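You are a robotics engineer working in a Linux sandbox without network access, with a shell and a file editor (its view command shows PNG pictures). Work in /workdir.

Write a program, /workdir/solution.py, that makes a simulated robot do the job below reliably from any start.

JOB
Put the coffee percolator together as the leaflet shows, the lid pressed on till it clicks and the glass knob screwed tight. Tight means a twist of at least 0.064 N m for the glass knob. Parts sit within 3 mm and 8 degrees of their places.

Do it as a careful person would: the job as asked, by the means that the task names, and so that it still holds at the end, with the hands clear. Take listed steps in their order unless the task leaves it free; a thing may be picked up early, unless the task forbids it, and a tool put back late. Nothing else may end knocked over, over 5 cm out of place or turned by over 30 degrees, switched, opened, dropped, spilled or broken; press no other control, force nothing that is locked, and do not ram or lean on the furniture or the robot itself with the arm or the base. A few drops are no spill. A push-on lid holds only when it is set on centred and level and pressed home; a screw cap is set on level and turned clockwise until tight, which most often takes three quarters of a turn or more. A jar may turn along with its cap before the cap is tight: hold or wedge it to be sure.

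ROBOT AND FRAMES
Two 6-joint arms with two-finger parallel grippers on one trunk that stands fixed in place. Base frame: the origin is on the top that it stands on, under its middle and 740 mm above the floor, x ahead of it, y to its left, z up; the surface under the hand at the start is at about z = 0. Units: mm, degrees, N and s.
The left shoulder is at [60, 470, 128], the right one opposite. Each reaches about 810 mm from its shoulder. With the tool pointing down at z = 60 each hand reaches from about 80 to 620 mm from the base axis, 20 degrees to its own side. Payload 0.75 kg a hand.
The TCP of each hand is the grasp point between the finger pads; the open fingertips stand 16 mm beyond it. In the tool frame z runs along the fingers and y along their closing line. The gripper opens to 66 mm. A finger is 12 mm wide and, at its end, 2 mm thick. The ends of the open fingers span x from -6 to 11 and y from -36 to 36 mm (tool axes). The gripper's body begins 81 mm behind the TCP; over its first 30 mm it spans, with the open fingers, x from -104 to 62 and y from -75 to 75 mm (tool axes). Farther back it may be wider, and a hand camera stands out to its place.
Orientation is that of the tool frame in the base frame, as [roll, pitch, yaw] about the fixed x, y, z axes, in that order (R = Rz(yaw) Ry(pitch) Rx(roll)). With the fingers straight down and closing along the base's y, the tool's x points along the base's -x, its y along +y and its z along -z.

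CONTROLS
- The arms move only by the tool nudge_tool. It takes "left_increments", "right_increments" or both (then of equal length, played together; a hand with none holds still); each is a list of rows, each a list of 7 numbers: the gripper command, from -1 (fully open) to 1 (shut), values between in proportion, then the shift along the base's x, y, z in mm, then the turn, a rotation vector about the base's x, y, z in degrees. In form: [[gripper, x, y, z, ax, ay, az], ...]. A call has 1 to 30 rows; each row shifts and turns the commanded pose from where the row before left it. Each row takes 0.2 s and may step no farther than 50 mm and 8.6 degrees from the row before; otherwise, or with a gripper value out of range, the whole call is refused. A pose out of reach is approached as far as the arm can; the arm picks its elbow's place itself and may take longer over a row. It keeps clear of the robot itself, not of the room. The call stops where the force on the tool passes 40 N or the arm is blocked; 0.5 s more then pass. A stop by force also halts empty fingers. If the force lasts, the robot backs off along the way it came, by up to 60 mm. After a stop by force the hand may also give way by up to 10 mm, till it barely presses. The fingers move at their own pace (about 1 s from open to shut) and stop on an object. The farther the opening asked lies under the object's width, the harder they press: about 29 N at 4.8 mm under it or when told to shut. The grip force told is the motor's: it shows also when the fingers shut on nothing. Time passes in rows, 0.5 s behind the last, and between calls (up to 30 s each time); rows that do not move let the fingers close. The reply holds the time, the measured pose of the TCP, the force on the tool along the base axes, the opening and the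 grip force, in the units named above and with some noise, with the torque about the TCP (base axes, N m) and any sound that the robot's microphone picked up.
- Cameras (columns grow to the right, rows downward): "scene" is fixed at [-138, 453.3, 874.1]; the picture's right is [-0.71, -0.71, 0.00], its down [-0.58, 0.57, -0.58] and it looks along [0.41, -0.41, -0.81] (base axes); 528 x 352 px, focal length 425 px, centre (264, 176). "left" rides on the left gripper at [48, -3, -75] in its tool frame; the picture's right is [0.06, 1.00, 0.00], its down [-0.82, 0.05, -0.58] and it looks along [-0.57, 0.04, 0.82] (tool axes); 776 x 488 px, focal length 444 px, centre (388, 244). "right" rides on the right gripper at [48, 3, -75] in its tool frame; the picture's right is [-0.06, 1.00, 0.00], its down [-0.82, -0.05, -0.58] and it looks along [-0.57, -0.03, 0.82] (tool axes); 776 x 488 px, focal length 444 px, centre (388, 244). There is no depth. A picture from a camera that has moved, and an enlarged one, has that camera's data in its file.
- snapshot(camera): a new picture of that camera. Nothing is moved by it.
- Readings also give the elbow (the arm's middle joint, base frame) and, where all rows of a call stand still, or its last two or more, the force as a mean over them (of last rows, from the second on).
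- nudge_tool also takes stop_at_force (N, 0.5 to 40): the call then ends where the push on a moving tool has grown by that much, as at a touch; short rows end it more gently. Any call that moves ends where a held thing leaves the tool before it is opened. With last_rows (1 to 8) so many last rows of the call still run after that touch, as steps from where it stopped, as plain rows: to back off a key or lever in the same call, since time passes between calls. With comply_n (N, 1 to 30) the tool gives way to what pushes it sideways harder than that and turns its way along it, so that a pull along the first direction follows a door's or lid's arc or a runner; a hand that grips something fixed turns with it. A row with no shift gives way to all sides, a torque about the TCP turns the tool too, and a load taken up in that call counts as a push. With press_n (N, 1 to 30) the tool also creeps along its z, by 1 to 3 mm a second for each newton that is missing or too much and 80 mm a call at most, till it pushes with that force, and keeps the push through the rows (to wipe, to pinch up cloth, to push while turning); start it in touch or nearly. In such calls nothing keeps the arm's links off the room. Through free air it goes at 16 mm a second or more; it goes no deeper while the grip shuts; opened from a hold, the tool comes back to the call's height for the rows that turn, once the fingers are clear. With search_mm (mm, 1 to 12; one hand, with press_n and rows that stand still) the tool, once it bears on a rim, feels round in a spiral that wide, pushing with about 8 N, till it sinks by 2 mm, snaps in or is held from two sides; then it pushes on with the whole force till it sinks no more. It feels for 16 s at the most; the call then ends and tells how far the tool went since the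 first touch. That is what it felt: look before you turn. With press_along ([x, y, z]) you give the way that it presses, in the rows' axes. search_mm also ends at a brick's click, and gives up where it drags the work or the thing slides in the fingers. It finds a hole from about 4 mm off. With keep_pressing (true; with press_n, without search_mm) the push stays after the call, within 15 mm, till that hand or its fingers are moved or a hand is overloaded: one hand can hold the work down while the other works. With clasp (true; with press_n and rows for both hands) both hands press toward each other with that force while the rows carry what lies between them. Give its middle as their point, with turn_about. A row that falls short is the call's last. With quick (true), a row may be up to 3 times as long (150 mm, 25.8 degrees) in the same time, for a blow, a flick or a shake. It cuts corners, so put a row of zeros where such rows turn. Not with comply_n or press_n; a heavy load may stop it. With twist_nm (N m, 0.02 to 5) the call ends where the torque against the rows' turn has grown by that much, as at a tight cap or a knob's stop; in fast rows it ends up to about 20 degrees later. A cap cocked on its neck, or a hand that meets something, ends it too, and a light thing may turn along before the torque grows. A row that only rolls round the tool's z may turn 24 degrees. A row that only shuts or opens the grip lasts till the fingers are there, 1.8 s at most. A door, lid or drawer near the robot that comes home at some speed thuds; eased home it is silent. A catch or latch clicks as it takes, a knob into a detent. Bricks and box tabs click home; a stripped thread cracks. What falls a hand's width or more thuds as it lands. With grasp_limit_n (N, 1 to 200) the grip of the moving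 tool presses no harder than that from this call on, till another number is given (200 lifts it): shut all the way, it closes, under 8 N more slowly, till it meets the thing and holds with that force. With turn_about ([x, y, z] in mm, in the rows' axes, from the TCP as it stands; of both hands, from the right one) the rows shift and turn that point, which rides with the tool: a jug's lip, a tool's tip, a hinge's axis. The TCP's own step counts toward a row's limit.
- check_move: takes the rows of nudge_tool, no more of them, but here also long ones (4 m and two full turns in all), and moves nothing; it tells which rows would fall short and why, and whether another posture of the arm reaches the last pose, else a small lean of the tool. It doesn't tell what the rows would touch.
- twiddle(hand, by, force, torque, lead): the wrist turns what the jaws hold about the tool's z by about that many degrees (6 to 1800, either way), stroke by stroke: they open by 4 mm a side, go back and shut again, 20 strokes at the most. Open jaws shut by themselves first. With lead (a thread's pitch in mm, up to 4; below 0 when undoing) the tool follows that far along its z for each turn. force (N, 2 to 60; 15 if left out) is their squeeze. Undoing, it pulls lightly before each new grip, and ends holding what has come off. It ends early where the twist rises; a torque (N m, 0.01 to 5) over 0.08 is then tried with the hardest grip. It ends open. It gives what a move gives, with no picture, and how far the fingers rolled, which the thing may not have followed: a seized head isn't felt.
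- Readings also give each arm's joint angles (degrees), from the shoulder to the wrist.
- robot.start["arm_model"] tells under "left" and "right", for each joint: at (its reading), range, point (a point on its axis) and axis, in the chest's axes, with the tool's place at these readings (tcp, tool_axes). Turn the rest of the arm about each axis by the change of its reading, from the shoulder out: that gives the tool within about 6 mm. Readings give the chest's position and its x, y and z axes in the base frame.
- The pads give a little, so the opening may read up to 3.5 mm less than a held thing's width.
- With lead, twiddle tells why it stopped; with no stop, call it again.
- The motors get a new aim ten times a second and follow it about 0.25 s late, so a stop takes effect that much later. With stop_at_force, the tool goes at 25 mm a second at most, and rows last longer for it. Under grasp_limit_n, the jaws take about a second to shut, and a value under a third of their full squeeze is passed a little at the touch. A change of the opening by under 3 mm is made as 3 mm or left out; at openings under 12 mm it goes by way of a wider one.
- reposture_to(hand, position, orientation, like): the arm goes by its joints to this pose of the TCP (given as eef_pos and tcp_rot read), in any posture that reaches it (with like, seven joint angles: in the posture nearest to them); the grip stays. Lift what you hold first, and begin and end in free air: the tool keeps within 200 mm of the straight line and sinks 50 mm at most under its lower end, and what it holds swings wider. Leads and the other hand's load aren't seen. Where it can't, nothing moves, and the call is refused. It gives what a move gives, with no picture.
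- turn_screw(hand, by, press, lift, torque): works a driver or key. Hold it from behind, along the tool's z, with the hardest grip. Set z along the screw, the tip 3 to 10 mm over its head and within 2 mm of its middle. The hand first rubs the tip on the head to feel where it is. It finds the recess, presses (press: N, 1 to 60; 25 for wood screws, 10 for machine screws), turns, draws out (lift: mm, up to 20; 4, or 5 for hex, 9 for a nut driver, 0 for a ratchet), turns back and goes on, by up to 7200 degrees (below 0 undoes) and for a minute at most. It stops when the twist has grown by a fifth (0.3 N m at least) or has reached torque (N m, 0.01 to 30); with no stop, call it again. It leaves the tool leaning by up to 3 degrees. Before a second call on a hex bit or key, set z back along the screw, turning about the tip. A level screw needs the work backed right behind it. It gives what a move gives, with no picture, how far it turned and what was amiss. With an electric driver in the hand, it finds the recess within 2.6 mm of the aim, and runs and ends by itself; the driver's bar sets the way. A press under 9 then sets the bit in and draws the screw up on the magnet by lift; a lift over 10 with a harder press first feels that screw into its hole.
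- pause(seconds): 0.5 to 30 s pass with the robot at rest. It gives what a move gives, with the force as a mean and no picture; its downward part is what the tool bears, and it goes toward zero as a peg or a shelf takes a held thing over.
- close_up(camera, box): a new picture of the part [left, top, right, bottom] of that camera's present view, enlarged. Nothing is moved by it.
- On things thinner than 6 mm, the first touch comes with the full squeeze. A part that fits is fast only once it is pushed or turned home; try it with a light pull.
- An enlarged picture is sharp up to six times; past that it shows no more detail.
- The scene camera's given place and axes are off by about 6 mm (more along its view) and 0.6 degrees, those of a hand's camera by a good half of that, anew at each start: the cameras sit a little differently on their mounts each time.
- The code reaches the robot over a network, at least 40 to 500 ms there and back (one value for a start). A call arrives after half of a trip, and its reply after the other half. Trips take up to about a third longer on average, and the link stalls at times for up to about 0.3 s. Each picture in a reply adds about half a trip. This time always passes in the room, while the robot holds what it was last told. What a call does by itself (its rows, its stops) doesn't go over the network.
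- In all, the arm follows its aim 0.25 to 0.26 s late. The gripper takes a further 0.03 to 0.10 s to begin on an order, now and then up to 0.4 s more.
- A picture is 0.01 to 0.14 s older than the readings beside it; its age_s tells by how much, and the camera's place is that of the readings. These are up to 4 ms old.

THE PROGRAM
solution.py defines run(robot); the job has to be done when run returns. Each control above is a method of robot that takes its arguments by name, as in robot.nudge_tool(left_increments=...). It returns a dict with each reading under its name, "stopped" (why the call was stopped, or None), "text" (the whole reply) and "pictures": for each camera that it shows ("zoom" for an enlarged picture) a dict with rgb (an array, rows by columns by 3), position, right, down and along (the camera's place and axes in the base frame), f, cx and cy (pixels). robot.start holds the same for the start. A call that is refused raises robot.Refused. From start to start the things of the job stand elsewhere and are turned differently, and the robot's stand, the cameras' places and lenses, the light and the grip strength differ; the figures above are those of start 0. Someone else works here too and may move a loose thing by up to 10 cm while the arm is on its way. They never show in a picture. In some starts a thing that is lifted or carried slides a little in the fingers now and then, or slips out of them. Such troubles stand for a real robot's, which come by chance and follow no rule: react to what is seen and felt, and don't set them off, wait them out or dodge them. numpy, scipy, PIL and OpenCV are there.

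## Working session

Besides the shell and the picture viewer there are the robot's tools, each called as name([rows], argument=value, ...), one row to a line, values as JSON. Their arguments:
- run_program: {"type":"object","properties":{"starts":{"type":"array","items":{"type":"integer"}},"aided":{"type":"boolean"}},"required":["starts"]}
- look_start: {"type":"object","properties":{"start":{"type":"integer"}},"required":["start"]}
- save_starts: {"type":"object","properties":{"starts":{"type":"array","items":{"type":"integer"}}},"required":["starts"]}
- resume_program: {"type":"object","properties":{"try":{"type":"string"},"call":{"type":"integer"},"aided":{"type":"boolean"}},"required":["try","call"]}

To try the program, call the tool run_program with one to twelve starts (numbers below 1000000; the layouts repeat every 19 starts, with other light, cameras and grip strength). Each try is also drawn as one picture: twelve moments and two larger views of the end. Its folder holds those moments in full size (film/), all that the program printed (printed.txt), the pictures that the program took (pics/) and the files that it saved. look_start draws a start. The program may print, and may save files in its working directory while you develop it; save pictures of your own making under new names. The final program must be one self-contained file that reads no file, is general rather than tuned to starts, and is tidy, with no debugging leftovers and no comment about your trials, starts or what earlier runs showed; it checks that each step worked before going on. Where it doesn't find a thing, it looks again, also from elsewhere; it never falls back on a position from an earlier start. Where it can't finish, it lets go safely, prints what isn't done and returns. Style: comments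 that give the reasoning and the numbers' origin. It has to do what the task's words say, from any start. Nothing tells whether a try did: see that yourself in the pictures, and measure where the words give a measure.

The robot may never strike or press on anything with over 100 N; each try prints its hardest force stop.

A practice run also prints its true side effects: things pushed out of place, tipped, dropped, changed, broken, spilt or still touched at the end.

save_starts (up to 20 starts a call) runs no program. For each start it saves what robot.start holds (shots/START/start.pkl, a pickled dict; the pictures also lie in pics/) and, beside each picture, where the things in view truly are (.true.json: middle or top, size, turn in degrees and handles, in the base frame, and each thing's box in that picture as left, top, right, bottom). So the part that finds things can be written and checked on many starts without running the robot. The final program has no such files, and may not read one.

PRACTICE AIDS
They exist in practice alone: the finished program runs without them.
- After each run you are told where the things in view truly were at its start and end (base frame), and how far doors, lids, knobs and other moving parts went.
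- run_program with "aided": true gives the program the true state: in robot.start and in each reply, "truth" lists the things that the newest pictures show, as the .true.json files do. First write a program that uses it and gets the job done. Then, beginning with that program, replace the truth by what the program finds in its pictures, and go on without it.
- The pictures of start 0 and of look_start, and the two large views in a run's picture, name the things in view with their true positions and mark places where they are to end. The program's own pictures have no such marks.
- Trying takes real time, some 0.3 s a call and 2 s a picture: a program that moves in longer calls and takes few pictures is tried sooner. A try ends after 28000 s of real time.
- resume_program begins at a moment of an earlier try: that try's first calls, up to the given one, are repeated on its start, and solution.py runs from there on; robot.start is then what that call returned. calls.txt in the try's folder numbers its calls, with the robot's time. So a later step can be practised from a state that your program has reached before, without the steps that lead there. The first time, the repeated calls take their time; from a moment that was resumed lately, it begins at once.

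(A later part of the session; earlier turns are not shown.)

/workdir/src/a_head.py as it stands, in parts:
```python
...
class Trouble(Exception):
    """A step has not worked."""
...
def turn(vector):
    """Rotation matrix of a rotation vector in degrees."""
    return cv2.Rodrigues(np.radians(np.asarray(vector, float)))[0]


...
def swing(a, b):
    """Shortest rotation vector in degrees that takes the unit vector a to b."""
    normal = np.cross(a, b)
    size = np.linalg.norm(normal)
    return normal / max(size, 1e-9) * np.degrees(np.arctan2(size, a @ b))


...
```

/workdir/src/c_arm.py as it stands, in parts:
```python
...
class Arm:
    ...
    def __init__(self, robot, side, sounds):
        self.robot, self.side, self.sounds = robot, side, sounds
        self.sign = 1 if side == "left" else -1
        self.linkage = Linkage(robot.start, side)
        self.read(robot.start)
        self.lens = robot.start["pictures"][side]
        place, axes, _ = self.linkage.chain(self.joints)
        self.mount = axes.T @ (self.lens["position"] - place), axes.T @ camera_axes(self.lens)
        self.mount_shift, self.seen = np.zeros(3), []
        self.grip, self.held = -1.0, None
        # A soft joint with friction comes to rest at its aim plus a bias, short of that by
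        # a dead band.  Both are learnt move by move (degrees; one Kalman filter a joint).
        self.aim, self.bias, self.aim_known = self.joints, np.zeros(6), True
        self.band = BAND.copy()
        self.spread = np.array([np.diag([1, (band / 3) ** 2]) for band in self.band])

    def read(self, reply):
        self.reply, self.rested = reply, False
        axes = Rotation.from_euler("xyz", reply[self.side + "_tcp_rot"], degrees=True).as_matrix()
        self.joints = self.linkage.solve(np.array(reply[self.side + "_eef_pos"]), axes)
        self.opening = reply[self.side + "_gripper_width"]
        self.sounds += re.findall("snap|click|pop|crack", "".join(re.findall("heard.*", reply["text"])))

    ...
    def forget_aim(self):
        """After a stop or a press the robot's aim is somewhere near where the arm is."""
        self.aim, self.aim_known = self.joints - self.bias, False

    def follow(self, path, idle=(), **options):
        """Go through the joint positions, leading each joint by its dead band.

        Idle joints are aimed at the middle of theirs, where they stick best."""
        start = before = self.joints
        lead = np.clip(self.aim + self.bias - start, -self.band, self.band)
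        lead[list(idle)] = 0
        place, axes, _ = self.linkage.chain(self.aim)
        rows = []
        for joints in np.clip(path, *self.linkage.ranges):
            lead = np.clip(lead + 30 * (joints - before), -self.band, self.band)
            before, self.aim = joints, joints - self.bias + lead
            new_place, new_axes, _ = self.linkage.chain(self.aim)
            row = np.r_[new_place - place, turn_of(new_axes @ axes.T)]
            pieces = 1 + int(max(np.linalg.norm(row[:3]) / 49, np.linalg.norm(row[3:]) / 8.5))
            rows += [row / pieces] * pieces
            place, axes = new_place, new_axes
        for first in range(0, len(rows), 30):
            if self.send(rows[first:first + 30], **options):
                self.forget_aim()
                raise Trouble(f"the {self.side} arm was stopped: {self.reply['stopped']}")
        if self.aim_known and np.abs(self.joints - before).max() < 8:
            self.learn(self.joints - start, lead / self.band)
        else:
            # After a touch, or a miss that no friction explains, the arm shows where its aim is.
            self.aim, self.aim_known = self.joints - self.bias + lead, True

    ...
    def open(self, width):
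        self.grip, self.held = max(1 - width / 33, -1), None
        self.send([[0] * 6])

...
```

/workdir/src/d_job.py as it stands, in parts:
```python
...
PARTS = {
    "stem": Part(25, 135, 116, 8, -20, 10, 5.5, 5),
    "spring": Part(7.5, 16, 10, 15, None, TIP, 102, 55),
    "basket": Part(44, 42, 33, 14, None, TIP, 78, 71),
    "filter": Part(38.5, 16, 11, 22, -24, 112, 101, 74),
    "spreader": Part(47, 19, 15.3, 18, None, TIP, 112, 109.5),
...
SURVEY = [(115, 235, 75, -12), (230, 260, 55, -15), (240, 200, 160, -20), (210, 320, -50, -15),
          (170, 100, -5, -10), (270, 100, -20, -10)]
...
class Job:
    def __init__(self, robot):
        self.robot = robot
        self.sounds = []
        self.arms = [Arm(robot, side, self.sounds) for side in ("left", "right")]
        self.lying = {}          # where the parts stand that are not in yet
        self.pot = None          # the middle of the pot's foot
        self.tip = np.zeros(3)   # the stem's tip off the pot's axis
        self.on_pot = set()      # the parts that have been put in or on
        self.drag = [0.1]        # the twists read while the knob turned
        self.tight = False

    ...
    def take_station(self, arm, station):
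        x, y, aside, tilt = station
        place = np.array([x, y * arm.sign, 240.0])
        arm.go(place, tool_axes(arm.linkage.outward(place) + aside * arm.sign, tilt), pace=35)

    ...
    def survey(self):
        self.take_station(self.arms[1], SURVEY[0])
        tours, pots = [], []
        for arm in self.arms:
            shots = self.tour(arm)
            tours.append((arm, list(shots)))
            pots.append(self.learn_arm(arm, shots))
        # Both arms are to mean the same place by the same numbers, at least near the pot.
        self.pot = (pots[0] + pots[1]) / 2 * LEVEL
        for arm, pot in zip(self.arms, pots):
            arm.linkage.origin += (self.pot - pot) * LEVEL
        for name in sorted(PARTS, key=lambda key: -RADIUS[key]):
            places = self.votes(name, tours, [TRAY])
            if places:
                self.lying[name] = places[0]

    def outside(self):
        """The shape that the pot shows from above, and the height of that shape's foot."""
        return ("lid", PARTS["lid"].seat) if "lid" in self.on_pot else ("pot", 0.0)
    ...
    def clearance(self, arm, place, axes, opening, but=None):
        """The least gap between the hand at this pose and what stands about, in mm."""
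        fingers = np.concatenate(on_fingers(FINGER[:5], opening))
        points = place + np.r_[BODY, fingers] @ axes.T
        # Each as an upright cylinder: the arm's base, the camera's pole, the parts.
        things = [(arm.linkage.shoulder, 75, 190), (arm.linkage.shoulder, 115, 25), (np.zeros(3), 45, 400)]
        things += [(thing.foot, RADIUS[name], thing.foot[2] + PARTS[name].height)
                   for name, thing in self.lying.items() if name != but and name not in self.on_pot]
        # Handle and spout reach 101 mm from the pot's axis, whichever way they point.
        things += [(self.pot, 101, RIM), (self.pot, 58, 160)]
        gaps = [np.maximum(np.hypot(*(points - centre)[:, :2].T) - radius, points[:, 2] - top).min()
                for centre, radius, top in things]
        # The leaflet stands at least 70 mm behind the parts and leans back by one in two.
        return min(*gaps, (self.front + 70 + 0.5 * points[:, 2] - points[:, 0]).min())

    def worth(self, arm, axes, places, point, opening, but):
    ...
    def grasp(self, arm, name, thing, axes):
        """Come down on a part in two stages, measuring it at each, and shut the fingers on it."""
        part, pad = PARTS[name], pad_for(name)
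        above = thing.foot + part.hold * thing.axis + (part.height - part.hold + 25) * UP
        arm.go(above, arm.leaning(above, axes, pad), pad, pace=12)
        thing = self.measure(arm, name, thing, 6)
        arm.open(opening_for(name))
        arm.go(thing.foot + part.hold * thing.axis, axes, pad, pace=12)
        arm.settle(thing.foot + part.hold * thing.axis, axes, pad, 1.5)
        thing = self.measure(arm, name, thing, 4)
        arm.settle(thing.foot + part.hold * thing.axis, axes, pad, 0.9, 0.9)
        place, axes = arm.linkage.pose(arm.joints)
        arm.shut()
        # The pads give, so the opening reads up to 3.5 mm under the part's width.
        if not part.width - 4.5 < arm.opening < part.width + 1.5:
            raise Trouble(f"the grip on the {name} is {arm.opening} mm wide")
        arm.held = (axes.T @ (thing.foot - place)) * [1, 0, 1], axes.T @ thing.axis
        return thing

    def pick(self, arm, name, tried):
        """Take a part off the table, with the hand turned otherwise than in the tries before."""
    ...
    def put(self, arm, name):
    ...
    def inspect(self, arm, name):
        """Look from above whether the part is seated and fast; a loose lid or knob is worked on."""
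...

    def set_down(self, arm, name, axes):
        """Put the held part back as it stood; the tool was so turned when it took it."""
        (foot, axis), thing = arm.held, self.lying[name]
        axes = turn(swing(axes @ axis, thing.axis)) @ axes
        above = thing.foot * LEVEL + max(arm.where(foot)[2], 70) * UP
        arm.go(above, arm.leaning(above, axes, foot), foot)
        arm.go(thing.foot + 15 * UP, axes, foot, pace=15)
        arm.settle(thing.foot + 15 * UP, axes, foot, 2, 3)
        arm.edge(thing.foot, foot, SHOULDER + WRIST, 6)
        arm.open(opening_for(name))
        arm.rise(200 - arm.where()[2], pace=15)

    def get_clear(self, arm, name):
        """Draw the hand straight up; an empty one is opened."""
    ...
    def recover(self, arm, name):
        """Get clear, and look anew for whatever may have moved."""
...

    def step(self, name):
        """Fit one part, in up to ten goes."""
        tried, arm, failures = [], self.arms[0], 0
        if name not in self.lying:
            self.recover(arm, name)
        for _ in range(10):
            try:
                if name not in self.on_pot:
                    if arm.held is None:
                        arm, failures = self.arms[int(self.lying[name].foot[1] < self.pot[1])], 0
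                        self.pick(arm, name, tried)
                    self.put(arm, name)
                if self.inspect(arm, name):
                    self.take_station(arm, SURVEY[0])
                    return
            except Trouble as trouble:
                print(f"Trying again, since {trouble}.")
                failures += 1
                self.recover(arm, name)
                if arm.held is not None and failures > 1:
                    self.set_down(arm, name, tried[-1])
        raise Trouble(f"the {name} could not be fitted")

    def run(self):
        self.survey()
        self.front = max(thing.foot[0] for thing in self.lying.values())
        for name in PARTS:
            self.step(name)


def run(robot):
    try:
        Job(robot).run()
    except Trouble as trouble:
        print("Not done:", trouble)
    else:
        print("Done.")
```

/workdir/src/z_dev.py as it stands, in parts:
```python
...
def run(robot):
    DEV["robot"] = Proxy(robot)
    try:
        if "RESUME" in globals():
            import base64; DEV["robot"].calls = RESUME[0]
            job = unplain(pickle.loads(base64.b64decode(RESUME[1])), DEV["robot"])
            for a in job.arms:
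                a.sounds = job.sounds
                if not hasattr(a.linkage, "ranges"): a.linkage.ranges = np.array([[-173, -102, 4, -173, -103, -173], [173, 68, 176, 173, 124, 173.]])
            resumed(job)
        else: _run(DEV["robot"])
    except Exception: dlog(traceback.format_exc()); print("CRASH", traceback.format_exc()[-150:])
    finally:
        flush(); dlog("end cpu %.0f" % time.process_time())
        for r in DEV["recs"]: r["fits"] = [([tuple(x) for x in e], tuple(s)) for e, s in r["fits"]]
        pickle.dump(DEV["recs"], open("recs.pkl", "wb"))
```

```bash
cd /workdir && cat src/b_vision.py; cat w/lg.sh w/res.py w/last.py w/m.py
```

```text
# ---------------------------------------------------------------------------
# The parts.  All are turned shapes, so each is a list of circles and cylinder
# outlines about its axis: radii and heights over its foot in mm, measured in
# enlarged pictures.  "shade" weighs the change of red, green and blue going
# outward across the edge where its sign is known; "arc" is the stretch that
# shows, in degrees to either side of the direction of the camera.
# ---------------------------------------------------------------------------

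Edge = namedtuple("Edge", "r z shade arc top", defaults=(None, (0, 180), None))
BLUE, YELLOW, LIGHT = np.array([[-1, 0, 1], [0.9, 0.2, -0.5], [0.58, 0.58, 0.58]])
NEAR, FAR = (0, 85), (95, 180)

SHAPES = {
    "pot": [Edge(55.7, 135, -BLUE), Edge(53.55, 135, BLUE)],
    "stem": [Edge(25, 3, arc=(0, 150)), Edge(8.8, 50, arc=(0, 140)), Edge(4, 60, top=128),
             Edge(1.9, 134, LIGHT)],
    "tip": [Edge(3, 0, -LIGHT), Edge(2.1, 0, LIGHT)],
    "spring": [Edge(6.9, 14.3, -LIGHT), Edge(5, 14.3, LIGHT)],
    "basket": [Edge(44, 42), Edge(41.4, 42), Edge(4.5, 41, LIGHT)],
    "filter": [Edge(38.5, 2, -YELLOW), Edge(11, 16, arc=(80, 180)), Edge(7.45, 16, LIGHT)],
    "spreader": [Edge(47, 7), Edge(4.5, 19, LIGHT), Edge(9, 19, arc=(0, 90))],
    "lid": [Edge(58, 10, -BLUE), Edge(18, 31.6), Edge(13.3, 31.6, LIGHT)],
    "knob": [Edge(18, 10, arc=(0, 120)), Edge(18, 6, arc=(0, 70)), Edge(12.7, 6, LIGHT),
             Edge(16, 12, top=23)],
}

Sighting = namedtuple("Sighting", "foot axis match seen")


class Picture:
    """A picture with its camera's place, and a mask of what the fingers leave free."""

    def __init__(self, raw, position, axes):
        self.rgb = raw["rgb"].astype(np.float32)
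        self.position, self.axes = position, axes
        self.f, self.centre = raw["f"], np.array([raw["cx"], raw["cy"]])
        self.free = np.zeros(self.rgb.shape[:2], np.uint8)
        self.free[3:-3, 3:-3] = 1

    def project(self, points):
        local = (points - self.position) @ self.axes
        return self.centre + self.f * local[..., :2] / np.maximum(local[..., 2:], 1.0)

    def scale(self, point):
        """Pixels to the millimetre at that point."""
        return self.f / max((point - self.position) @ self.axes[:, 2], 1.0)

    def hide(self, corners):
        hull = cv2.convexHull(self.project(corners).astype(np.int32))
        cv2.fillConvexPoly(self.free, hull, 0)

    def shows(self, pixels):
        return sample(self.free, pixels[None], cv2.INTER_NEAREST, cv2.BORDER_CONSTANT)[0] > 0


def sample(image, pixels, way=cv2.INTER_LINEAR, border=cv2.BORDER_REPLICATE):
    # A pixel's middle lies half a pixel past its index.
    return cv2.remap(image, (pixels - 0.5).astype(np.float32), None, way, borderMode=border)


def across(axis, toward):
    """Two unit vectors square to the axis, the first as near to "toward" as may be."""
    second = unit(np.cross(axis, toward + 1e-6))
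    return np.cross(second, axis), second


def outline(edges, foot, axis, eye):
    """Points along the edges as seen from the eye: place, tangent, outward way, edge number."""
    u, v = across(axis, eye - foot)
    found = []
    for number, edge in enumerate(edges):
        if edge.top is None:
            # Large circles get more points, since they tell more.
            count = int((12 + 5 * np.sqrt(edge.r)) * (edge.arc[1] - edge.arc[0]) / 180)
            half = np.radians(np.linspace(*edge.arc, 2 * count + 1)[1::2])
            height = np.full(count, float(edge.z))
        elif (eye - foot) @ u < 4 * edge.r:
            continue  # From nearly straight above, a cylinder shows no sides.
        else:
            count = int(3 * np.sqrt(edge.top - edge.z))
            half = np.full(count, np.arccos(edge.r / ((eye - foot) @ u)))
            height = np.linspace(edge.z, edge.top, count)
        around, height = np.r_[half, -half][:, None], np.r_[height, height][:, None]
        outward = np.cos(around) * u + np.sin(around) * v
        tangent = np.cross(axis, outward) if edge.top is None else np.tile(axis, (2 * count, 1))
        found.append((foot + edge.r * outward + height * axis, tangent, outward,
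                      np.full(2 * count, number)))
    return [np.concatenate(column) for column in zip(*found)]


def edges_across(picture, pixels, normals, shades, reach):
    """The three strongest edges within reach (px) along each normal: offsets and weights."""
    steps = np.arange(-reach - 4, reach + 4.1, 0.5)
    along = normals[:, ::-1] * [1, -1]
    colour = sum(sample(picture.rgb, (pixels + side * along)[:, None] + steps[:, None] * normals[:, None])
                 for side in (-1, 0, 1)) / 3
    slope = 2 * gaussian_filter1d(colour, 1.6, axis=1, order=1)[:, 6:-6]
    signed = shades.any(axis=1)[:, None]
    strength = np.where(signed, np.einsum("ijk,ik->ij", slope, shades), np.linalg.norm(slope, axis=2))
    before, here, after = strength[:, :-2], strength[:, 1:-1], strength[:, 2:]
    # Grain gives slopes of up to 2 grey levels a pixel; from 12 on an edge is beyond doubt.
    peaks = np.where((here > before) & (here >= after) & (here > 2.5), here, 0)
    offsets = steps[7:-7] + 0.25 * (before - after) / np.minimum(before - 2 * here + after, -1e-6)
    best = np.argsort(-peaks, axis=1)[:, :3]
    peaks, offsets = np.take_along_axis(peaks, best, 1), np.take_along_axis(offsets, best, 1)
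    return np.where(peaks > 0, offsets, 1e3), np.sqrt(np.minimum(peaks / 12, 1))


def agree(jacobian, offsets, weights, stiffness, rest, slack, guess):
    """The step that puts most points on an edge; the stiffness draws it toward "rest".

    Rims have two edges close together and much is hidden, so with "guess" random
    handfuls of edges are tried first and the one that suits most others is kept."""
    size = jacobian.shape[1]
    step = np.zeros(size)
    if guess:
        chance = weights.ravel() ** 2 + 1e-9
        picks = np.random.default_rng(0).choice(chance.size, (1500, size), p=chance / chance.sum())
        rows, wanted = jacobian[picks // 3], offsets.ravel()[picks][..., None]
        steps = np.linalg.solve(rows.transpose(0, 2, 1) @ rows + stiffness,
                                ((rows * wanted).sum(1) + stiffness @ rest)[..., None])[..., 0]
        steps[0] = 0
        miss = ((steps @ jacobian.T)[..., None] - offsets).astype(np.float32) / (1.5 * slack)
        fit = (weights.astype(np.float32) * np.maximum(0, 1 - miss * miss)).max(2).sum(1)
        step = steps[np.argmax(fit - 2 * (((steps - rest) @ stiffness) * (steps - rest)).sum(1))]
    every = np.arange(len(offsets))
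    for width in slack * np.array([3, 2.2, 1.8, 1.5, 1.5, 1.5]):
        nearest = np.abs(offsets - (jacobian @ step)[:, None]).argmin(1)
        miss = offsets[every, nearest] - jacobian @ step
        weight = weights[every, nearest] * np.maximum(0, 1 - (miss / width) ** 2) ** 2
        step = np.linalg.solve(jacobian.T @ (jacobian * weight[:, None]) + stiffness,
                               jacobian.T @ (weight * offsets[every, nearest]) + stiffness @ rest)
    return step, weights[every, nearest] * (np.abs(miss) < slack)


def pixel_frame(picture, points, tangents, outward):
    """Pixels, outward normals in the picture, and the pixels moved along them per mm of shift."""
    pixels = picture.project(points)
    moved = np.stack([(picture.project(points + 0.01 * e) - pixels) * 100 for e in np.eye(3)], 2)
    normals = np.einsum("ijk,ik->ij", moved, tangents)[:, ::-1] * [1, -1]
    normals /= np.linalg.norm(normals, axis=1)[:, None] + 1e-9
    normals *= np.where(np.einsum("ij,ijk,ik->i", normals, moved, outward) < 0, -1, 1)[:, None]
    return pixels, normals, np.einsum("ij,ijk->ik", normals, moved)


def fit(picture, edges, foot, axis, reach=3.0, lean=5.0, rise=30.0):
    """Lay a shape on the picture's edges, from a guess that is right to "reach" mm.

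    "lean" (degrees) and "rise" (mm) say how far its axis and height are in doubt."""
    first_foot, first_axis = foot, axis
    shades = np.array([np.zeros(3) if e.shade is None else e.shade for e in edges])
    scale = picture.scale(foot + edges[0].z * axis)
    # The circles are really polygons, up to 0.12 mm off round; a round wire's edges are softer yet.
    slack = max(1.0, (0.3 if edges is SHAPES["spring"] else 0.12) * scale)
    for span, guess in ((max(reach * scale, 4), True), (max(reach * scale / 2, 4), True),
                        (3 * slack, False), (2 * slack, False)):
        points, tangents, outward, number = outline(edges, foot, axis, picture.position)
        pixels, normals, shift = pixel_frame(picture, points, tangents, outward)
        shown = picture.shows(pixels)
        if shown.sum() < 12:
            return Sighting(foot, axis, 0.0, 0.0)
        pivot = foot + edges[0].z * axis
        tilts = np.array(across(axis, np.array([0.3, 0.9, 0.1])))
        jacobian = np.c_[shift, np.radians(np.cross(points - pivot, shift) @ tilts.T)][shown]
        offsets, weights = edges_across(picture, pixels[shown], normals[shown], shades[number[shown]], span)
        stiffness = np.diag((slack / np.array([30, 30, rise, lean, lean])) ** 2)
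        rest = np.r_[first_foot + edges[0].z * first_axis - pivot, tilts @ swing(axis, first_axis)]
        step, hits = agree(jacobian, offsets, weights, stiffness, rest, slack, guess)
        axis = turn(step[3:] @ tilts) @ axis
        foot = pivot + step[:3] - edges[0].z * axis
    return Sighting(foot, axis, hits.mean(), shown.mean())


def candidates(picture, edges, foot, axis, half, heights, count):
    """Likely places of a shape within "half" mm of the foot, best first.

    The picture is drawn flat into the plane of each circle, where the circle is
    round, and every place is scored by how well the edges there run round it."""
    circles = [e for e in edges if e.top is None and e.r >= 0.3 * edges[0].r]
    scale = picture.scale(foot)
    grain = max(edges[0].r / 30, half / 200, 0.7 / scale)
    smooth = cv2.GaussianBlur(picture.rgb, (0, 0), max(0.5, 0.5 * grain * scale))
    u, v = across(axis, picture.position - foot)
    cells = int((half + edges[0].r) / grain) + 3
    x, y = np.meshgrid(*[np.arange(-cells, cells + 1) * grain] * 2)
    plane = foot + x[..., None] * u + y[..., None] * v
    scores = np.zeros((len(heights),) + x.shape, np.float32)
    for edge in circles:
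        size = int(edge.r / grain) + 3
        i, j = np.meshgrid(*[np.arange(-size, size + 1)] * 2)
        around = np.arctan2(j, i)
        band = np.exp(-0.5 * (np.hypot(i, j) - edge.r / grain) ** 2)
        band *= (np.degrees(np.abs(around)) >= edge.arc[0]) & (np.degrees(np.abs(around)) <= edge.arc[1])
        band *= np.sqrt(edge.r) / band.sum()
        for score, height in zip(scores, heights):
            pixels = picture.project(plane + (height + edge.z) * axis)
            drawn = sample(smooth, pixels)
            free = sample(picture.free, pixels, cv2.INTER_NEAREST, cv2.BORDER_CONSTANT)
            gx, gy = cv2.Sobel(drawn, -1, 1, 0) / 8, cv2.Sobel(drawn, -1, 0, 1) / 8
            xx, yy, xy = (np.einsum("ijk,ijk->ij", a, b) for a, b in ((gx, gx), (gy, gy), (gx, gy)))
            # Each edge counts alike once its slope is over 5 grey levels a cell.
            norm = free / (xx + yy + 25)
            score += cv2.filter2D((xx - yy) * norm, -1, band * np.cos(2 * around))
            score += cv2.filter2D(2 * xy * norm, -1, band * np.sin(2 * around))
    best = np.where(np.maximum(np.abs(x), np.abs(y)) <= half, scores.max(0), 0)
    rows, columns = np.nonzero((best == maximum_filter(best, int(0.5 * edges[0].r / grain) | 1)) & (best > 0))
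    order = np.argsort(-best[rows, columns])[:count]
    return [plane[i, j] + heights[scores[:, i, j].argmax()] * axis for i, j in zip(rows[order], columns[order])]


def search(picture, name, foot, half, heights, count=3, lean=0.5, axis=UP):
    """Sightings of a part within "half" mm of the foot, best first."""
    edges, heights = SHAPES[name], np.asarray(heights, float)
    # The spring's round wire gives no sharp size, so its height is taken as told.
    rise = 0.1 if name == "spring" else max(np.ptp(heights) / 2, 1.5)
    found = [fit(picture, edges, place, axis, min(4.0, 0.3 * edges[0].r), lean, rise)
             for place in candidates(picture, edges, foot, axis, half, heights, count)]
    return sorted((s for s in found if s.seen > 0.3), key=lambda s: -s.match * min(s.seen, 0.6))


# The outline of one finger as its own camera sees it, in the tool frame with y
# counted from the pad: both corners of its end, and a point along each side.
FINGER_END = np.array([[7.4, 0, 16.5], [-2.5, 0, 16.5]])
FINGER_LINES = [(FINGER_END[0], FINGER_END[1], [0, -1, 0]),
                (FINGER_END[1], [-15.7, 3.7, -20], [0, -1, 0]),
                (FINGER_END[0] + [0, 1.9, 0], [12.6, 14.0, -10], [1, 0, 1])]
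FINGER = np.array([[9, -1, 17.5], [-4, -1, 17.5], [9, 3, 17.5], [19, 26, -36], [-28, 5, -49],
                   [-30, 70, -49], [20, 70, -40]])
FINGER_MOUNT = np.array([[x, y, -45] for x in (-30, 29) for y in (5, 70)])


def on_fingers(points, opening):
    return [(points + [0, opening / 2, 0]) * [1, side, 1] for side in (-1, 1)]


def finger_shift(picture, opening):
    """How far the fingers lie from where a picture posed in the tool frame expects them."""
    share = np.linspace(0.12, 0.88, 12)[:, None]
    points, tangents, outward = (
        np.concatenate(on_fingers(np.concatenate(rows), gap)) for rows, gap in (
            ([a + share * (b - a) for a, b, _ in FINGER_LINES], opening),
            ([0 * share + unit(b - a) for a, b, _ in FINGER_LINES], 0),
            ([0 * share + way for _, _, way in FINGER_LINES], 0)))
    shift = np.zeros(3)
    for reach, slack in ((50, 3.0), (20, 2.0), (8, 1.5), (4, 1.2)):
        pixels, normals, jacobian = pixel_frame(picture, points + shift, tangents, outward)
        offsets, weights = edges_across(picture, pixels, normals, np.tile(LIGHT, (len(points), 1)), reach)
        step, hits = agree(jacobian, offsets, weights, 0.02 * np.eye(3), -shift, slack, reach > 4)
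        shift += step
    return shift, hits.mean()
#!/bin/bash
grep -v -E "  pic |^        edge" /workdir/runs/$1/log.txt | sed 's/array//g; s/np.float64//g; s/\(\.[0-9][0-9]\)[0-9]*/\1/g; s/  */ /g; s/\[ /[/g; s/[(),]//g' | cut -c1-${2:-190}
# usage: res.py RUN CALL 'code using job'
import sys,glob,base64,os,textwrap
os.system('/workdir/w/mk.sh')
f=sorted(glob.glob('/workdir/runs/%s/s%04d_*.pkl'%(sys.argv[1],int(sys.argv[2]))))[0]; print(f)
open('/workdir/solution.py','a').write("\nRESUME=(%d,%r)\ndef resumed(job):\n    L, R = job.arms\n%s\n"%(int(sys.argv[2]),base64.b64encode(open(f,'rb').read()).decode(),textwrap.indent(sys.argv[3],'    ')))
import cv2,glob,numpy as np,sys
sys.path.insert(0,'/workdir/w')
from plot import grid
k=int(sys.argv[1]); ims=[]
for r in sys.argv[2:]: ims+=[cv2.imread(f) for f in sorted(glob.glob('/workdir/runs/%s/d*.jpg'%r))[-k:]]
c=2 if len(ims)<=4 else 3 if len(ims)<=12 else 4
cv2.imwrite('/workdir/w/a.png',grid([cv2.resize(i,None,fx=2/c,fy=2/c,interpolation=cv2.INTER_AREA) for i in ims],c))
import sys,cv2,glob; sys.path.insert(0,'/workdir/w')
from plot import grid
d=glob.glob('/workdir/runs/'+sys.argv[1])[0]; ns=[]
for a in sys.argv[2:]:
    ns+=list(range(int(a.split('-')[0]),int(a.split('-')[-1])+1))
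import os; ims=[cv2.imread(f"{d}/d{n:03d}.jpg") for n in ns if os.path.exists(f"{d}/d{n:03d}.jpg")]; ims=[i for i in ims if i is not None]
c=2 if len(ims)<=4 else 3 if len(ims)<=12 else 4
cv2.imwrite('/workdir/w/a.png',grid([cv2.resize(i,None,fx=2/c,fy=2/c,interpolation=cv2.INTER_AREA) for i in ims],c))
```

```bash
cd /workdir && cp -r src src_v3 && python3 - <<'EOF'
import re
p='src/d_job.py'; s=open(p).read()
old=s[s.index("    def step(self, name):"):]
new='''    def step(self, name):
        """Fit one part, in up to twelve goes."""
        arm, tried = self.arms[0], []
        upset, failures = name not in self.lying, 0
        for _ in range(12):
            try:
                if upset:
                    self.recover(arm, name)
                    if arm.held is not None and failures > 1:
                        self.set_down(arm, name)
                    upset = False
                if name not in self.on_pot:
                    if arm.held is None:
                        arm, failures = self.arms[int(self.lying[name].foot[1] < self.pot[1])], 0
                        self.pick(arm, name, tried)
                    self.put(arm, name)
                if self.inspect(arm, name):
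                    self.take_station(arm, SURVEY[0])
                    return
            except Trouble as trouble:
                print(f"With the {name}: {trouble}.")
                upset, failures = True, failures + 1
                if sum(each.stops for each in self.arms) > 4:
                    raise Trouble("the arms keep meeting something that is not seen")
        raise Trouble(f"the {name} could not be fitted")

    def let_go(self, name):
        """Leave off: a held part goes back to where it was taken, and the hands draw up."""
        for arm in self.arms:
            try:
                self.get_clear(arm, name)
                if arm.held is not None:
                    self.set_down(arm, name)
            except (Trouble, self.robot.Refused) as trouble:
                print(f"The {arm.side} hand could not get clear: {trouble}.")


def run(robot):
    job, left = Job(robot), list(PARTS)
    try:
        job.survey()
        while left:
            job.step(left[0])
            del left[0]
    except (Trouble, robot.Refused) as trouble:
        job.let_go(left[0])
        print(f"Not done, since {trouble}.  Still to be fitted: {', '.join(left)}.")
    else:
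        print("The percolator is put together, the lid clicked home and the knob tight.")
'''
s=s.replace(old,new)
s=s.replace('''    def set_down(self, arm, name, axes):
        """Put the held part back as it stood; the tool was so turned when it took it."""
        (foot, axis), thing = arm.held, self.lying[name]
        axes = turn(swing(axes @ axis, thing.axis)) @ axes
''','''    def set_down(self, arm, name):
        """Put the held part back as it stood."""
        (foot, axis), thing = arm.held, self.lying[name]
        axes = turn(swing(arm.taken @ axis, thing.axis)) @ arm.taken
''')
s=s.replace('''        arm.held = (axes.T @ (thing.foot - place)) * [1, 0, 1], axes.T @ thing.axis
''','''        arm.held, arm.taken = ((axes.T @ (thing.foot - place)) * [1, 0, 1], axes.T @ thing.axis), axes
''')
s=s.replace('''        # The leaflet stands at least 70 mm behind the parts and leans back by one in two.
        return min(*gaps, (self.front + 70 + 0.5 * points[:, 2] - points[:, 0]).min())
''','''        # The leaflet stands at least 70 mm behind the parts and leans back by one in two.
        return min(*gaps, (self.front + 70 + 0.5 * points[:, 2] - points[:, 0]).min())
''')
s=s.replace('''            if places:
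                self.lying[name] = places[0]

    def outside(self):''','''            if places:
                self.lying[name] = places[0]
        self.front = max([self.pot[0]] + [thing.foot[0] for thing in self.lying.values()])

    def outside(self):''')
s=s.replace('''        self.tip = np.zeros(3)   # the stem's tip off the pot's axis
''','''        self.front = None        # how far ahead the farthest part stood
        self.tip = np.zeros(3)   # the stem's tip off the pot's axis
''')
open(p,'w').write(s)
p='src/c_arm.py'; s=open(p).read()
s=s.replace('''        self.grip, self.held = -1.0, None
''','''        # held: a gripped part's foot and axis in the tool frame; taken: the tool's axes then.
        self.grip, self.held, self.taken = -1.0, None, None
        self.stops = 0
''')
s=s.replace('''                self.forget_aim()
                raise Trouble(f"the {self.side} arm was stopped''','''                self.forget_aim()
                self.stops += 1
                raise Trouble(f"the {self.side} arm was stopped''')
open(p,'w').write(s)
p='src/z_dev.py'; s=open(p).read()
s=s.replace('''                a.sounds = job.sounds
''','''                a.sounds = job.sounds; a.stops = getattr(a, "stops", 0); a.taken = getattr(a, "taken", None)
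''')
open(p,'w').write(s)
EOF
w/mk.sh
```

```text
1349 solution.py
```

run_program(starts=[22,23,25,27,28,29])

```text
start 22: the program ran to its end; ended at 1165 s after 666 calls; force stops 0; side effects: none; picture: runs/023_start22/film.png
truly, at the start (base frame, mm): percolator pot middle [189.0, 12.0, 68.0], turned 23.0 degrees; pump stem middle [278.0, 207.0, 73.0], turned -90.0 degrees; coil spring middle [132.0, 195.0, 13.0], turned 25.0 degrees; coffee basket middle [98.0, -175.0, 26.0], turned -94.0 degrees; mesh filter middle [115.0, 267.0, 13.0], turned 171.0 degrees; water spreader middle [228.0, 295.0, 15.0], turned -90.0 degrees; percolator lid middle [228.0, -180.0, 21.0], turned -80.0 degrees; glass knob middle [154.0, -333.0, 16.0], turned 143.0 degrees; percolator leaflet middle [465.0, 143.0, 133.0], turned -87.0 degrees; pump tray middle [193.0, 257.0, 7.0], turned -90.0 degrees; basket tray middle [169.0, -212.0, 6.0], turned -94.0 degrees
truly, at the end (base frame, mm): percolator pot middle [188.0, 14.0, 68.0], turned 22.0 degrees; pump stem middle [182.0, 10.0, 72.0], turned 94.0 degrees; coffee basket middle [182.0, 10.0, 93.0], turned -43.0 degrees; water spreader middle [182.0, 10.0, 119.0], turned 119.0 degrees; percolator lid middle [182.0, 11.0, 143.0], turned -65.0 degrees; glass knob middle [154.0, -333.0, 16.0], turned 143.0 degrees; basket tray middle [169.0, -212.0, 6.0], turned -94.0 degrees; pump tray middle [193.0, 257.0, 7.0], turned -90.0 degrees; percolator leaflet middle [465.0, 143.0, 133.0], turned -87.0 degrees
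With the knob: the knob is out of reach.
With the knob: the knob is out of reach.
With the knob: the knob is out of reach.
With the knob: the knob is out of reach.
With the knob: the knob is out of reach.
With the knob: the knob is out of reach.
With the knob: the knob is out of reach.
With the knob: the knob is out of reach.
With the knob: the knob is out of reach.
With the knob: the knob is out of reach.
With the knob: the knob is out of reach.
With the knob: the knob is out of reach.
Not done, since the knob could not be fitted.  Still to be fitted: knob.

start 23: the program ran to its end; ended at 725 s after 438 calls; force stops 0; side effects: none; picture: runs/023_start23/film.png
truly, at the start (base frame, mm): percolator pot middle [302.0, -22.0, 68.0], turned -19.0 degrees; pump stem middle [381.0, 212.0, 73.0], turned -92.0 degrees; coil spring middle [248.0, 219.0, 13.0], turned 0.0 degrees; coffee basket middle [206.0, -208.0, 26.0], turned 98.0 degrees; mesh filter middle [224.0, 299.0, 13.0], turned -92.0 degrees; water spreader middle [334.0, 302.0, 15.0], turned -92.0 degrees; percolator lid middle [337.0, -198.0, 21.0], turned 103.0 degrees; glass knob middle [233.0, -336.0, 18.0], turned 25.0 degrees; basket tray middle [294.0, -224.0, 6.0], turned -88.0 degrees; pump tray middle [297.0, 265.0, 7.0], turned -92.0 degrees; percolator leaflet middle [572.0, 0.0, 133.0], turned -92.0 degrees
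truly, at the end (base frame, mm): percolator pot middle [301.0, -22.0, 68.0], turned -22.0 degrees; coffee basket middle [296.0, -20.0, 93.0], turned 22.0 degrees; water spreader middle [296.0, -20.0, 119.0], turned 111.0 degrees; percolator lid middle [295.0, -19.0, 143.0], turned 87.0 degrees; glass knob middle [295.0, -19.0, 169.0], turned 149.0 degrees; basket tray middle [294.0, -224.0, 6.0], turned -88.0 degrees; pump tray middle [297.0, 265.0, 7.0], turned -92.0 degrees
The percolator is put together, the lid clicked home and the knob tight.

start 25: the program ran to its end; ended at 1160 s after 589 calls; force stops 0; side effects: none; picture: runs/023_start25/film.png
truly, at the start (base frame, mm): percolator pot middle [256.0, 5.0, 68.0], turned -148.0 degrees; pump stem middle [331.0, 225.0, 73.0], turned -87.0 degrees; coil spring middle [149.0, 314.0, 13.0], turned 42.0 degrees; coffee basket middle [188.0, -223.0, 26.0], turned -88.0 degrees; mesh filter middle [170.0, 226.0, 13.0], turned 119.0 degrees; water spreader middle [276.0, 310.0, 15.0], turned -87.0 degrees; percolator lid middle [325.0, -250.0, 21.0], turned -88.0 degrees; glass knob middle [183.0, -316.0, 21.0], turned 134.0 degrees; pump tray middle [243.0, 270.0, 7.0], turned -87.0 degrees; percolator leaflet middle [529.0, -23.0, 133.0], turned -93.0 degrees; basket tray middle [263.0, -253.0, 6.0], turned -88.0 degrees
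truly, at the end (base frame, mm): percolator pot middle [255.0, 13.0, 68.0], turned -153.0 degrees; pump stem middle [260.0, 15.0, 72.0], turned -116.0 degrees; coffee basket middle [260.0, 15.0, 93.0], turned 169.0 degrees; mesh filter middle [260.0, 15.0, 83.0], turned -154.0 degrees; water spreader middle [260.0, 16.0, 119.0], turned 154.0 degrees; percolator lid middle [261.0, 16.0, 143.0], turned 41.0 degrees; glass knob middle [261.0, 16.0, 169.0], turned 170.0 degrees; pump tray middle [243.0, 270.0, 7.0], turned -87.0 degrees; basket tray middle [263.0, -253.0, 6.0], turned -88.0 degrees
With the spreader: the left arm was stopped: stopped in row 9 (left hand): the held thing left the tool; the commanded pose is now the measured one.
With the lid: the right arm was stopped: stopped in row 7 (right hand): the held thing left the tool; the commanded pose is now the measured one.
With the lid: the right arm was stopped: stopped in row 6 (right hand): the held thing left the tool; the commanded pose is now the measured one.
The percolator is put together, the lid clicked home and the knob tight.

start 27: the program ran to its end; ended at 874 s after 491 calls; force stops 0; side effects: none; picture: runs/023_start27/film.png
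truly, at the start (base frame, mm): percolator pot middle [308.0, -41.0, 68.0], turned 50.0 degrees; pump stem middle [387.0, 159.0, 73.0], turned -93.0 degrees; coil spring middle [317.0, 167.0, 13.0], turned -150.0 degrees; coffee basket middle [197.0, -264.0, 26.0], turned -169.0 degrees; mesh filter middle [231.0, 248.0, 13.0], turned -93.0 degrees; water spreader middle [341.0, 249.0, 15.0], turned -93.0 degrees; percolator lid middle [338.0, -277.0, 21.0], turned -86.0 degrees; glass knob middle [261.0, -393.0, 18.0], turned 7.0 degrees; pump tray middle [304.0, 212.0, 7.0], turned -93.0 degrees; basket tray middle [276.0, -281.0, 6.0], turned -86.0 degrees; percolator leaflet middle [568.0, 57.0, 133.0], turned -91.0 degrees
truly, at the end (base frame, mm): percolator pot middle [308.0, -39.0, 68.0], turned 45.0 degrees; water spreader middle [304.0, -44.0, 119.0], turned 115.0 degrees; percolator lid middle [303.0, -43.0, 143.0], turned 159.0 degrees; glass knob middle [303.0, -43.0, 169.0], turned 142.0 degrees; basket tray middle [276.0, -281.0, 6.0], turned -86.0 degrees; pump tray middle [304.0, 212.0, 7.0], turned -93.0 degrees
The percolator is put together, the lid clicked home and the knob tight.

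start 28: the program ran to its end; ended at 837 s after 450 calls; force stops 0; side effects: none; picture: runs/023_start28/film.png
truly, at the start (base frame, mm): percolator pot middle [170.0, 14.0, 68.0], turned -102.0 degrees; pump stem middle [348.0, 209.0, 73.0], turned -86.0 degrees; coil spring middle [300.0, 182.0, 13.0], turned -19.0 degrees; coffee basket middle [169.0, -204.0, 26.0], turned -88.0 degrees; mesh filter middle [192.0, 209.0, 13.0], turned 90.0 degrees; water spreader middle [292.0, 293.0, 15.0], turned -86.0 degrees; percolator lid middle [305.0, -231.0, 21.0], turned -88.0 degrees; glass knob middle [204.0, -306.0, 21.0], turned -61.0 degrees; pump tray middle [260.0, 253.0, 7.0], turned -86.0 degrees; percolator leaflet middle [530.0, 35.0, 133.0], turned -86.0 degrees; basket tray middle [243.0, -233.0, 6.0], turned -88.0 degrees
truly, at the end (base frame, mm): percolator pot middle [170.0, 16.0, 68.0], turned -102.0 degrees; coffee basket middle [172.0, 22.0, 93.0], turned 174.0 degrees; water spreader middle [172.0, 23.0, 119.0], turned 136.0 degrees; percolator lid middle [171.0, 23.0, 143.0], turned -176.0 degrees; glass knob middle [171.0, 23.0, 169.0], turned -7.0 degrees; basket tray middle [243.0, -233.0, 6.0], turned -88.0 degrees; pump tray middle [260.0, 253.0, 7.0], turned -86.0 degrees
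The percolator is put together, the lid clicked home and the knob tight.

start 29: the program ran to its end; ended at 743 s after 439 calls; force stops 0; side effects: none; picture: runs/023_start29/film.png
truly, at the start (base frame, mm): percolator pot middle [295.0, -48.0, 68.0], turned -130.0 degrees; pump stem middle [379.0, 138.0, 73.0], turned -97.0 degrees; coffee basket middle [232.0, -303.0, 26.0], turned -81.0 degrees; mesh filter middle [219.0, 174.0, 13.0], turned -35.0 degrees; water spreader middle [340.0, 232.0, 15.0], turned -97.0 degrees; percolator lid middle [370.0, -314.0, 21.0], turned -81.0 degrees; glass knob middle [271.0, -378.0, 21.0], turned 30.0 degrees; pump tray middle [301.0, 198.0, 7.0], turned -97.0 degrees; percolator leaflet middle [579.0, -33.0, 133.0], turned -89.0 degrees; basket tray middle [309.0, -323.0, 6.0], turned -81.0 degrees
truly, at the end (base frame, mm): percolator pot middle [292.0, -46.0, 68.0], turned -134.0 degrees; pump stem middle [297.0, -42.0, 72.0], turned -121.0 degrees; coffee basket middle [297.0, -41.0, 93.0], turned 171.0 degrees; mesh filter middle [297.0, -42.0, 83.0], turned 65.0 degrees; water spreader middle [297.0, -41.0, 119.0], turned 176.0 degrees; percolator lid middle [297.0, -41.0, 143.0], turned -52.0 degrees; glass knob middle [297.0, -41.0, 169.0], turned 57.0 degrees; pump tray middle [301.0, 198.0, 7.0], turned -97.0 degrees; basket tray middle [309.0, -323.0, 6.0], turned -81.0 degrees
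The percolator is put together, the lid clicked home and the knob tight.
```

```bash
cd /workdir; w/lg.sh 023_start22 | grep -n -A14 "== pick knob" | head -50; w/lg.sh 023_start25 | grep -E "^!!|>>|^==|votes" | sed -n 14,80p
```

```text
143:== pick knob call 355 t 546.7 614.5 cpu 41
144-!! pick knob the knob is out of reach
145-== recover knob call 356 t 546.7 615.3 cpu 41
146-== refind knob call 358 t 546.7 617.0 cpu 41
147-votes lid [[188.0 5.0 127.0] 1.56 2]
148-votes knob [[153.0 -338.0 3.0] 3.55 5]
149:== pick knob call 383 t 546.7 661.9 cpu 44
150-!! pick knob the knob is out of reach
151-== recover knob call 384 t 546.7 665.1 cpu 44
152-== refind knob call 386 t 546.7 666.8 cpu 44
153-votes lid [[188.0 5.0 127.0] 1.56 2]
154-votes knob [[153.0 -338.0 3.0] 3.58 5]
155:== pick knob call 411 t 546.7 711.8 cpu 46
156-!! pick knob the knob is out of reach
157-== recover knob call 412 t 546.7 715.0 cpu 46
158-== refind knob call 414 t 546.7 716.7 cpu 46
159-votes lid [[188.0 5.0 127.0] 1.62 2]
160-votes knob [[153.0 -338.0 3.0] 3.69 5]
161:== pick knob call 439 t 546.7 761.5 cpu 49
162-!! pick knob the knob is out of reach
163-== recover knob call 440 t 546.7 764.6 cpu 49
164-== refind knob call 442 t 546.7 766.3 cpu 49
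165-votes lid [[187.0 6.0 127.0] 1.55 2]
166-votes knob [[153.0 -338.0 3.0] 3.58 5]
167:== pick knob call 467 t 546.7 811.1 cpu 52
168-!! pick knob the knob is out of reach
169-== recover knob call 468 t 546.7 814.2 cpu 52
170-== refind knob call 470 t 546.7 815.9 cpu 52
171-votes lid [[188.0 6.0 127.0] 1.59 2]
172-votes knob [[153.0 -338.0 3.0] 3.7 5]
173:== pick knob call 495 t 546.7 861.0 cpu 54
174-!! pick knob the knob is out of reach
175-== recover knob call 496 t 546.7 864.2 cpu 54
176-== refind knob call 498 t 546.7 865.9 cpu 54
177-votes lid [[188.0 6.0 127.0] 1.59 2]
178-votes knob [[153.0 -338.0 3.0] 3.6 5 [202.0 -137.0 5.0] 0.14 1]
179:== pick knob call 523 t 546.7 910.8 cpu 57
180-!! pick knob the knob is out of reach
181-== recover knob call 524 t 546.7 913.8 cpu 57
182-== refind knob call 526 t 546.7 915.5 cpu 57
183-votes lid [[188.0 5.0 127.0] 1.6 2]
184-votes knob [[153.0 -338.0 3.0] 3.72 5]
185:== pick knob call 551 t 546.7 960.6 cpu 60
186-!! pick knob the knob is out of reach
187-== recover knob call 552 t 546.7 963.9 cpu 60
188-== refind knob call 554 t 546.7 965.6 cpu 60
189-votes lid [[188.0 6.0 127.0] 1.59 2]
190-votes knob [[153.0 -338.0 3.0] 3.57 5]
191:== pick knob call 579 t 546.7 1010.6 cpu 62
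192-!! pick knob the knob is out of reach
== put stem call 81 t 210.9 168.5 cpu 35
== fasten stem call 96 t 237.1 168.5 cpu 35
== inspect stem call 99 t 242.5 168.5 cpu 35
== pick spring call 104 t 253.5 168.5 cpu 35
== put spring call 124 t 287.3 168.5 cpu 36
== fasten spring call 144 t 320.7 168.5 cpu 36
== inspect spring call 147 t 326.1 168.5 cpu 36
== pick basket call 154 t 345.6 168.5 cpu 36
== put basket call 171 t 345.6 370.2 cpu 37
== fasten basket call 193 t 345.6 406.4 cpu 37
== inspect basket call 196 t 345.6 412.2 cpu 37
== pick filter call 201 t 345.6 422.9 cpu 38
== put filter call 218 t 448.0 422.9 cpu 38
== fasten filter call 238 t 479.6 422.9 cpu 39
== inspect filter call 241 t 485.8 422.9 cpu 39
== pick spreader call 246 t 496.7 422.9 cpu 39
 >> 261 nudge_tool stopped in row 9 left hand: the held thing left the tool; the commanded pose is now the measured one stopped in row 9 left hand: the held thing left the tool; the commande
!! pick spreader the left arm was stopped: stopped in row 9 left hand: the held thing left the tool; the commanded pose is now the measured one
== recover spreader call 261 t 523.4 422.9 cpu 39
== refind spreader call 264 t 528.6 422.9 cpu 39
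votes pot [[267.0 8.0 -0.0] 1.95 3]
votes spreader [[280.0 308.0 5.0] 4.3 5]
== pick spreader call 289 t 582.7 422.9 cpu 41
== put spreader call 307 t 615.3 422.9 cpu 41
== fasten spreader call 330 t 650.8 422.9 cpu 42
== inspect spreader call 333 t 655.7 422.9 cpu 42
== pick lid call 340 t 675.1 422.9 cpu 42
 >> 361 nudge_tool stopped in row 7 right hand: the held thing left the tool; the commanded pose is now the measured one stopped in row 7 right hand: the held thing left the tool; the comman
!! pick lid the right arm was stopped: stopped in row 7 right hand: the held thing left the tool; the commanded pose is now the measured one
== recover lid call 361 t 675.1 711.0 cpu 43
== refind lid call 364 t 675.1 716.8 cpu 43
votes pot [[266.0 8.0 -0.0] 1.87 3]
votes lid [[333.0 -247.0 6.0] 3.47 4]
== pick lid call 390 t 675.1 774.5 cpu 44
 >> 408 nudge_tool stopped in row 6 right hand: the held thing left the tool; the commanded pose is now the measured one stopped in row 6 right hand: the held thing left the tool; the comman
!! pick lid the right arm was stopped: stopped in row 6 right hand: the held thing left the tool; the commanded pose is now the measured one
== recover lid call 408 t 675.1 810.4 cpu 45
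== refind lid call 411 t 675.1 817.0 cpu 45
votes pot [[266.0 8.0 -0.0] 2.04 3]
votes lid [[333.0 -242.0 6.0] 3.38 4]
== pick lid call 437 t 675.1 877.6 cpu 46
== put lid call 457 t 675.1 912.0 cpu 47
== fasten lid call 475 t 675.1 940.9 cpu 48
 >> 478 nudge_tool None heard: snap
== inspect lid call 482 t 675.1 956.0 cpu 48
== pick knob call 489 t 675.1 976.0 cpu 48
== put knob call 509 t 675.1 1005.0 cpu 48
== fasten knob call 524 t 675.1 1034.2 cpu 49
== inspect knob call 540 t 675.1 1066.1 cpu 49
== fasten knob call 560 t 675.1 1107.0 cpu 49
== inspect knob call 584 t 675.1 1144.0 cpu 50
```

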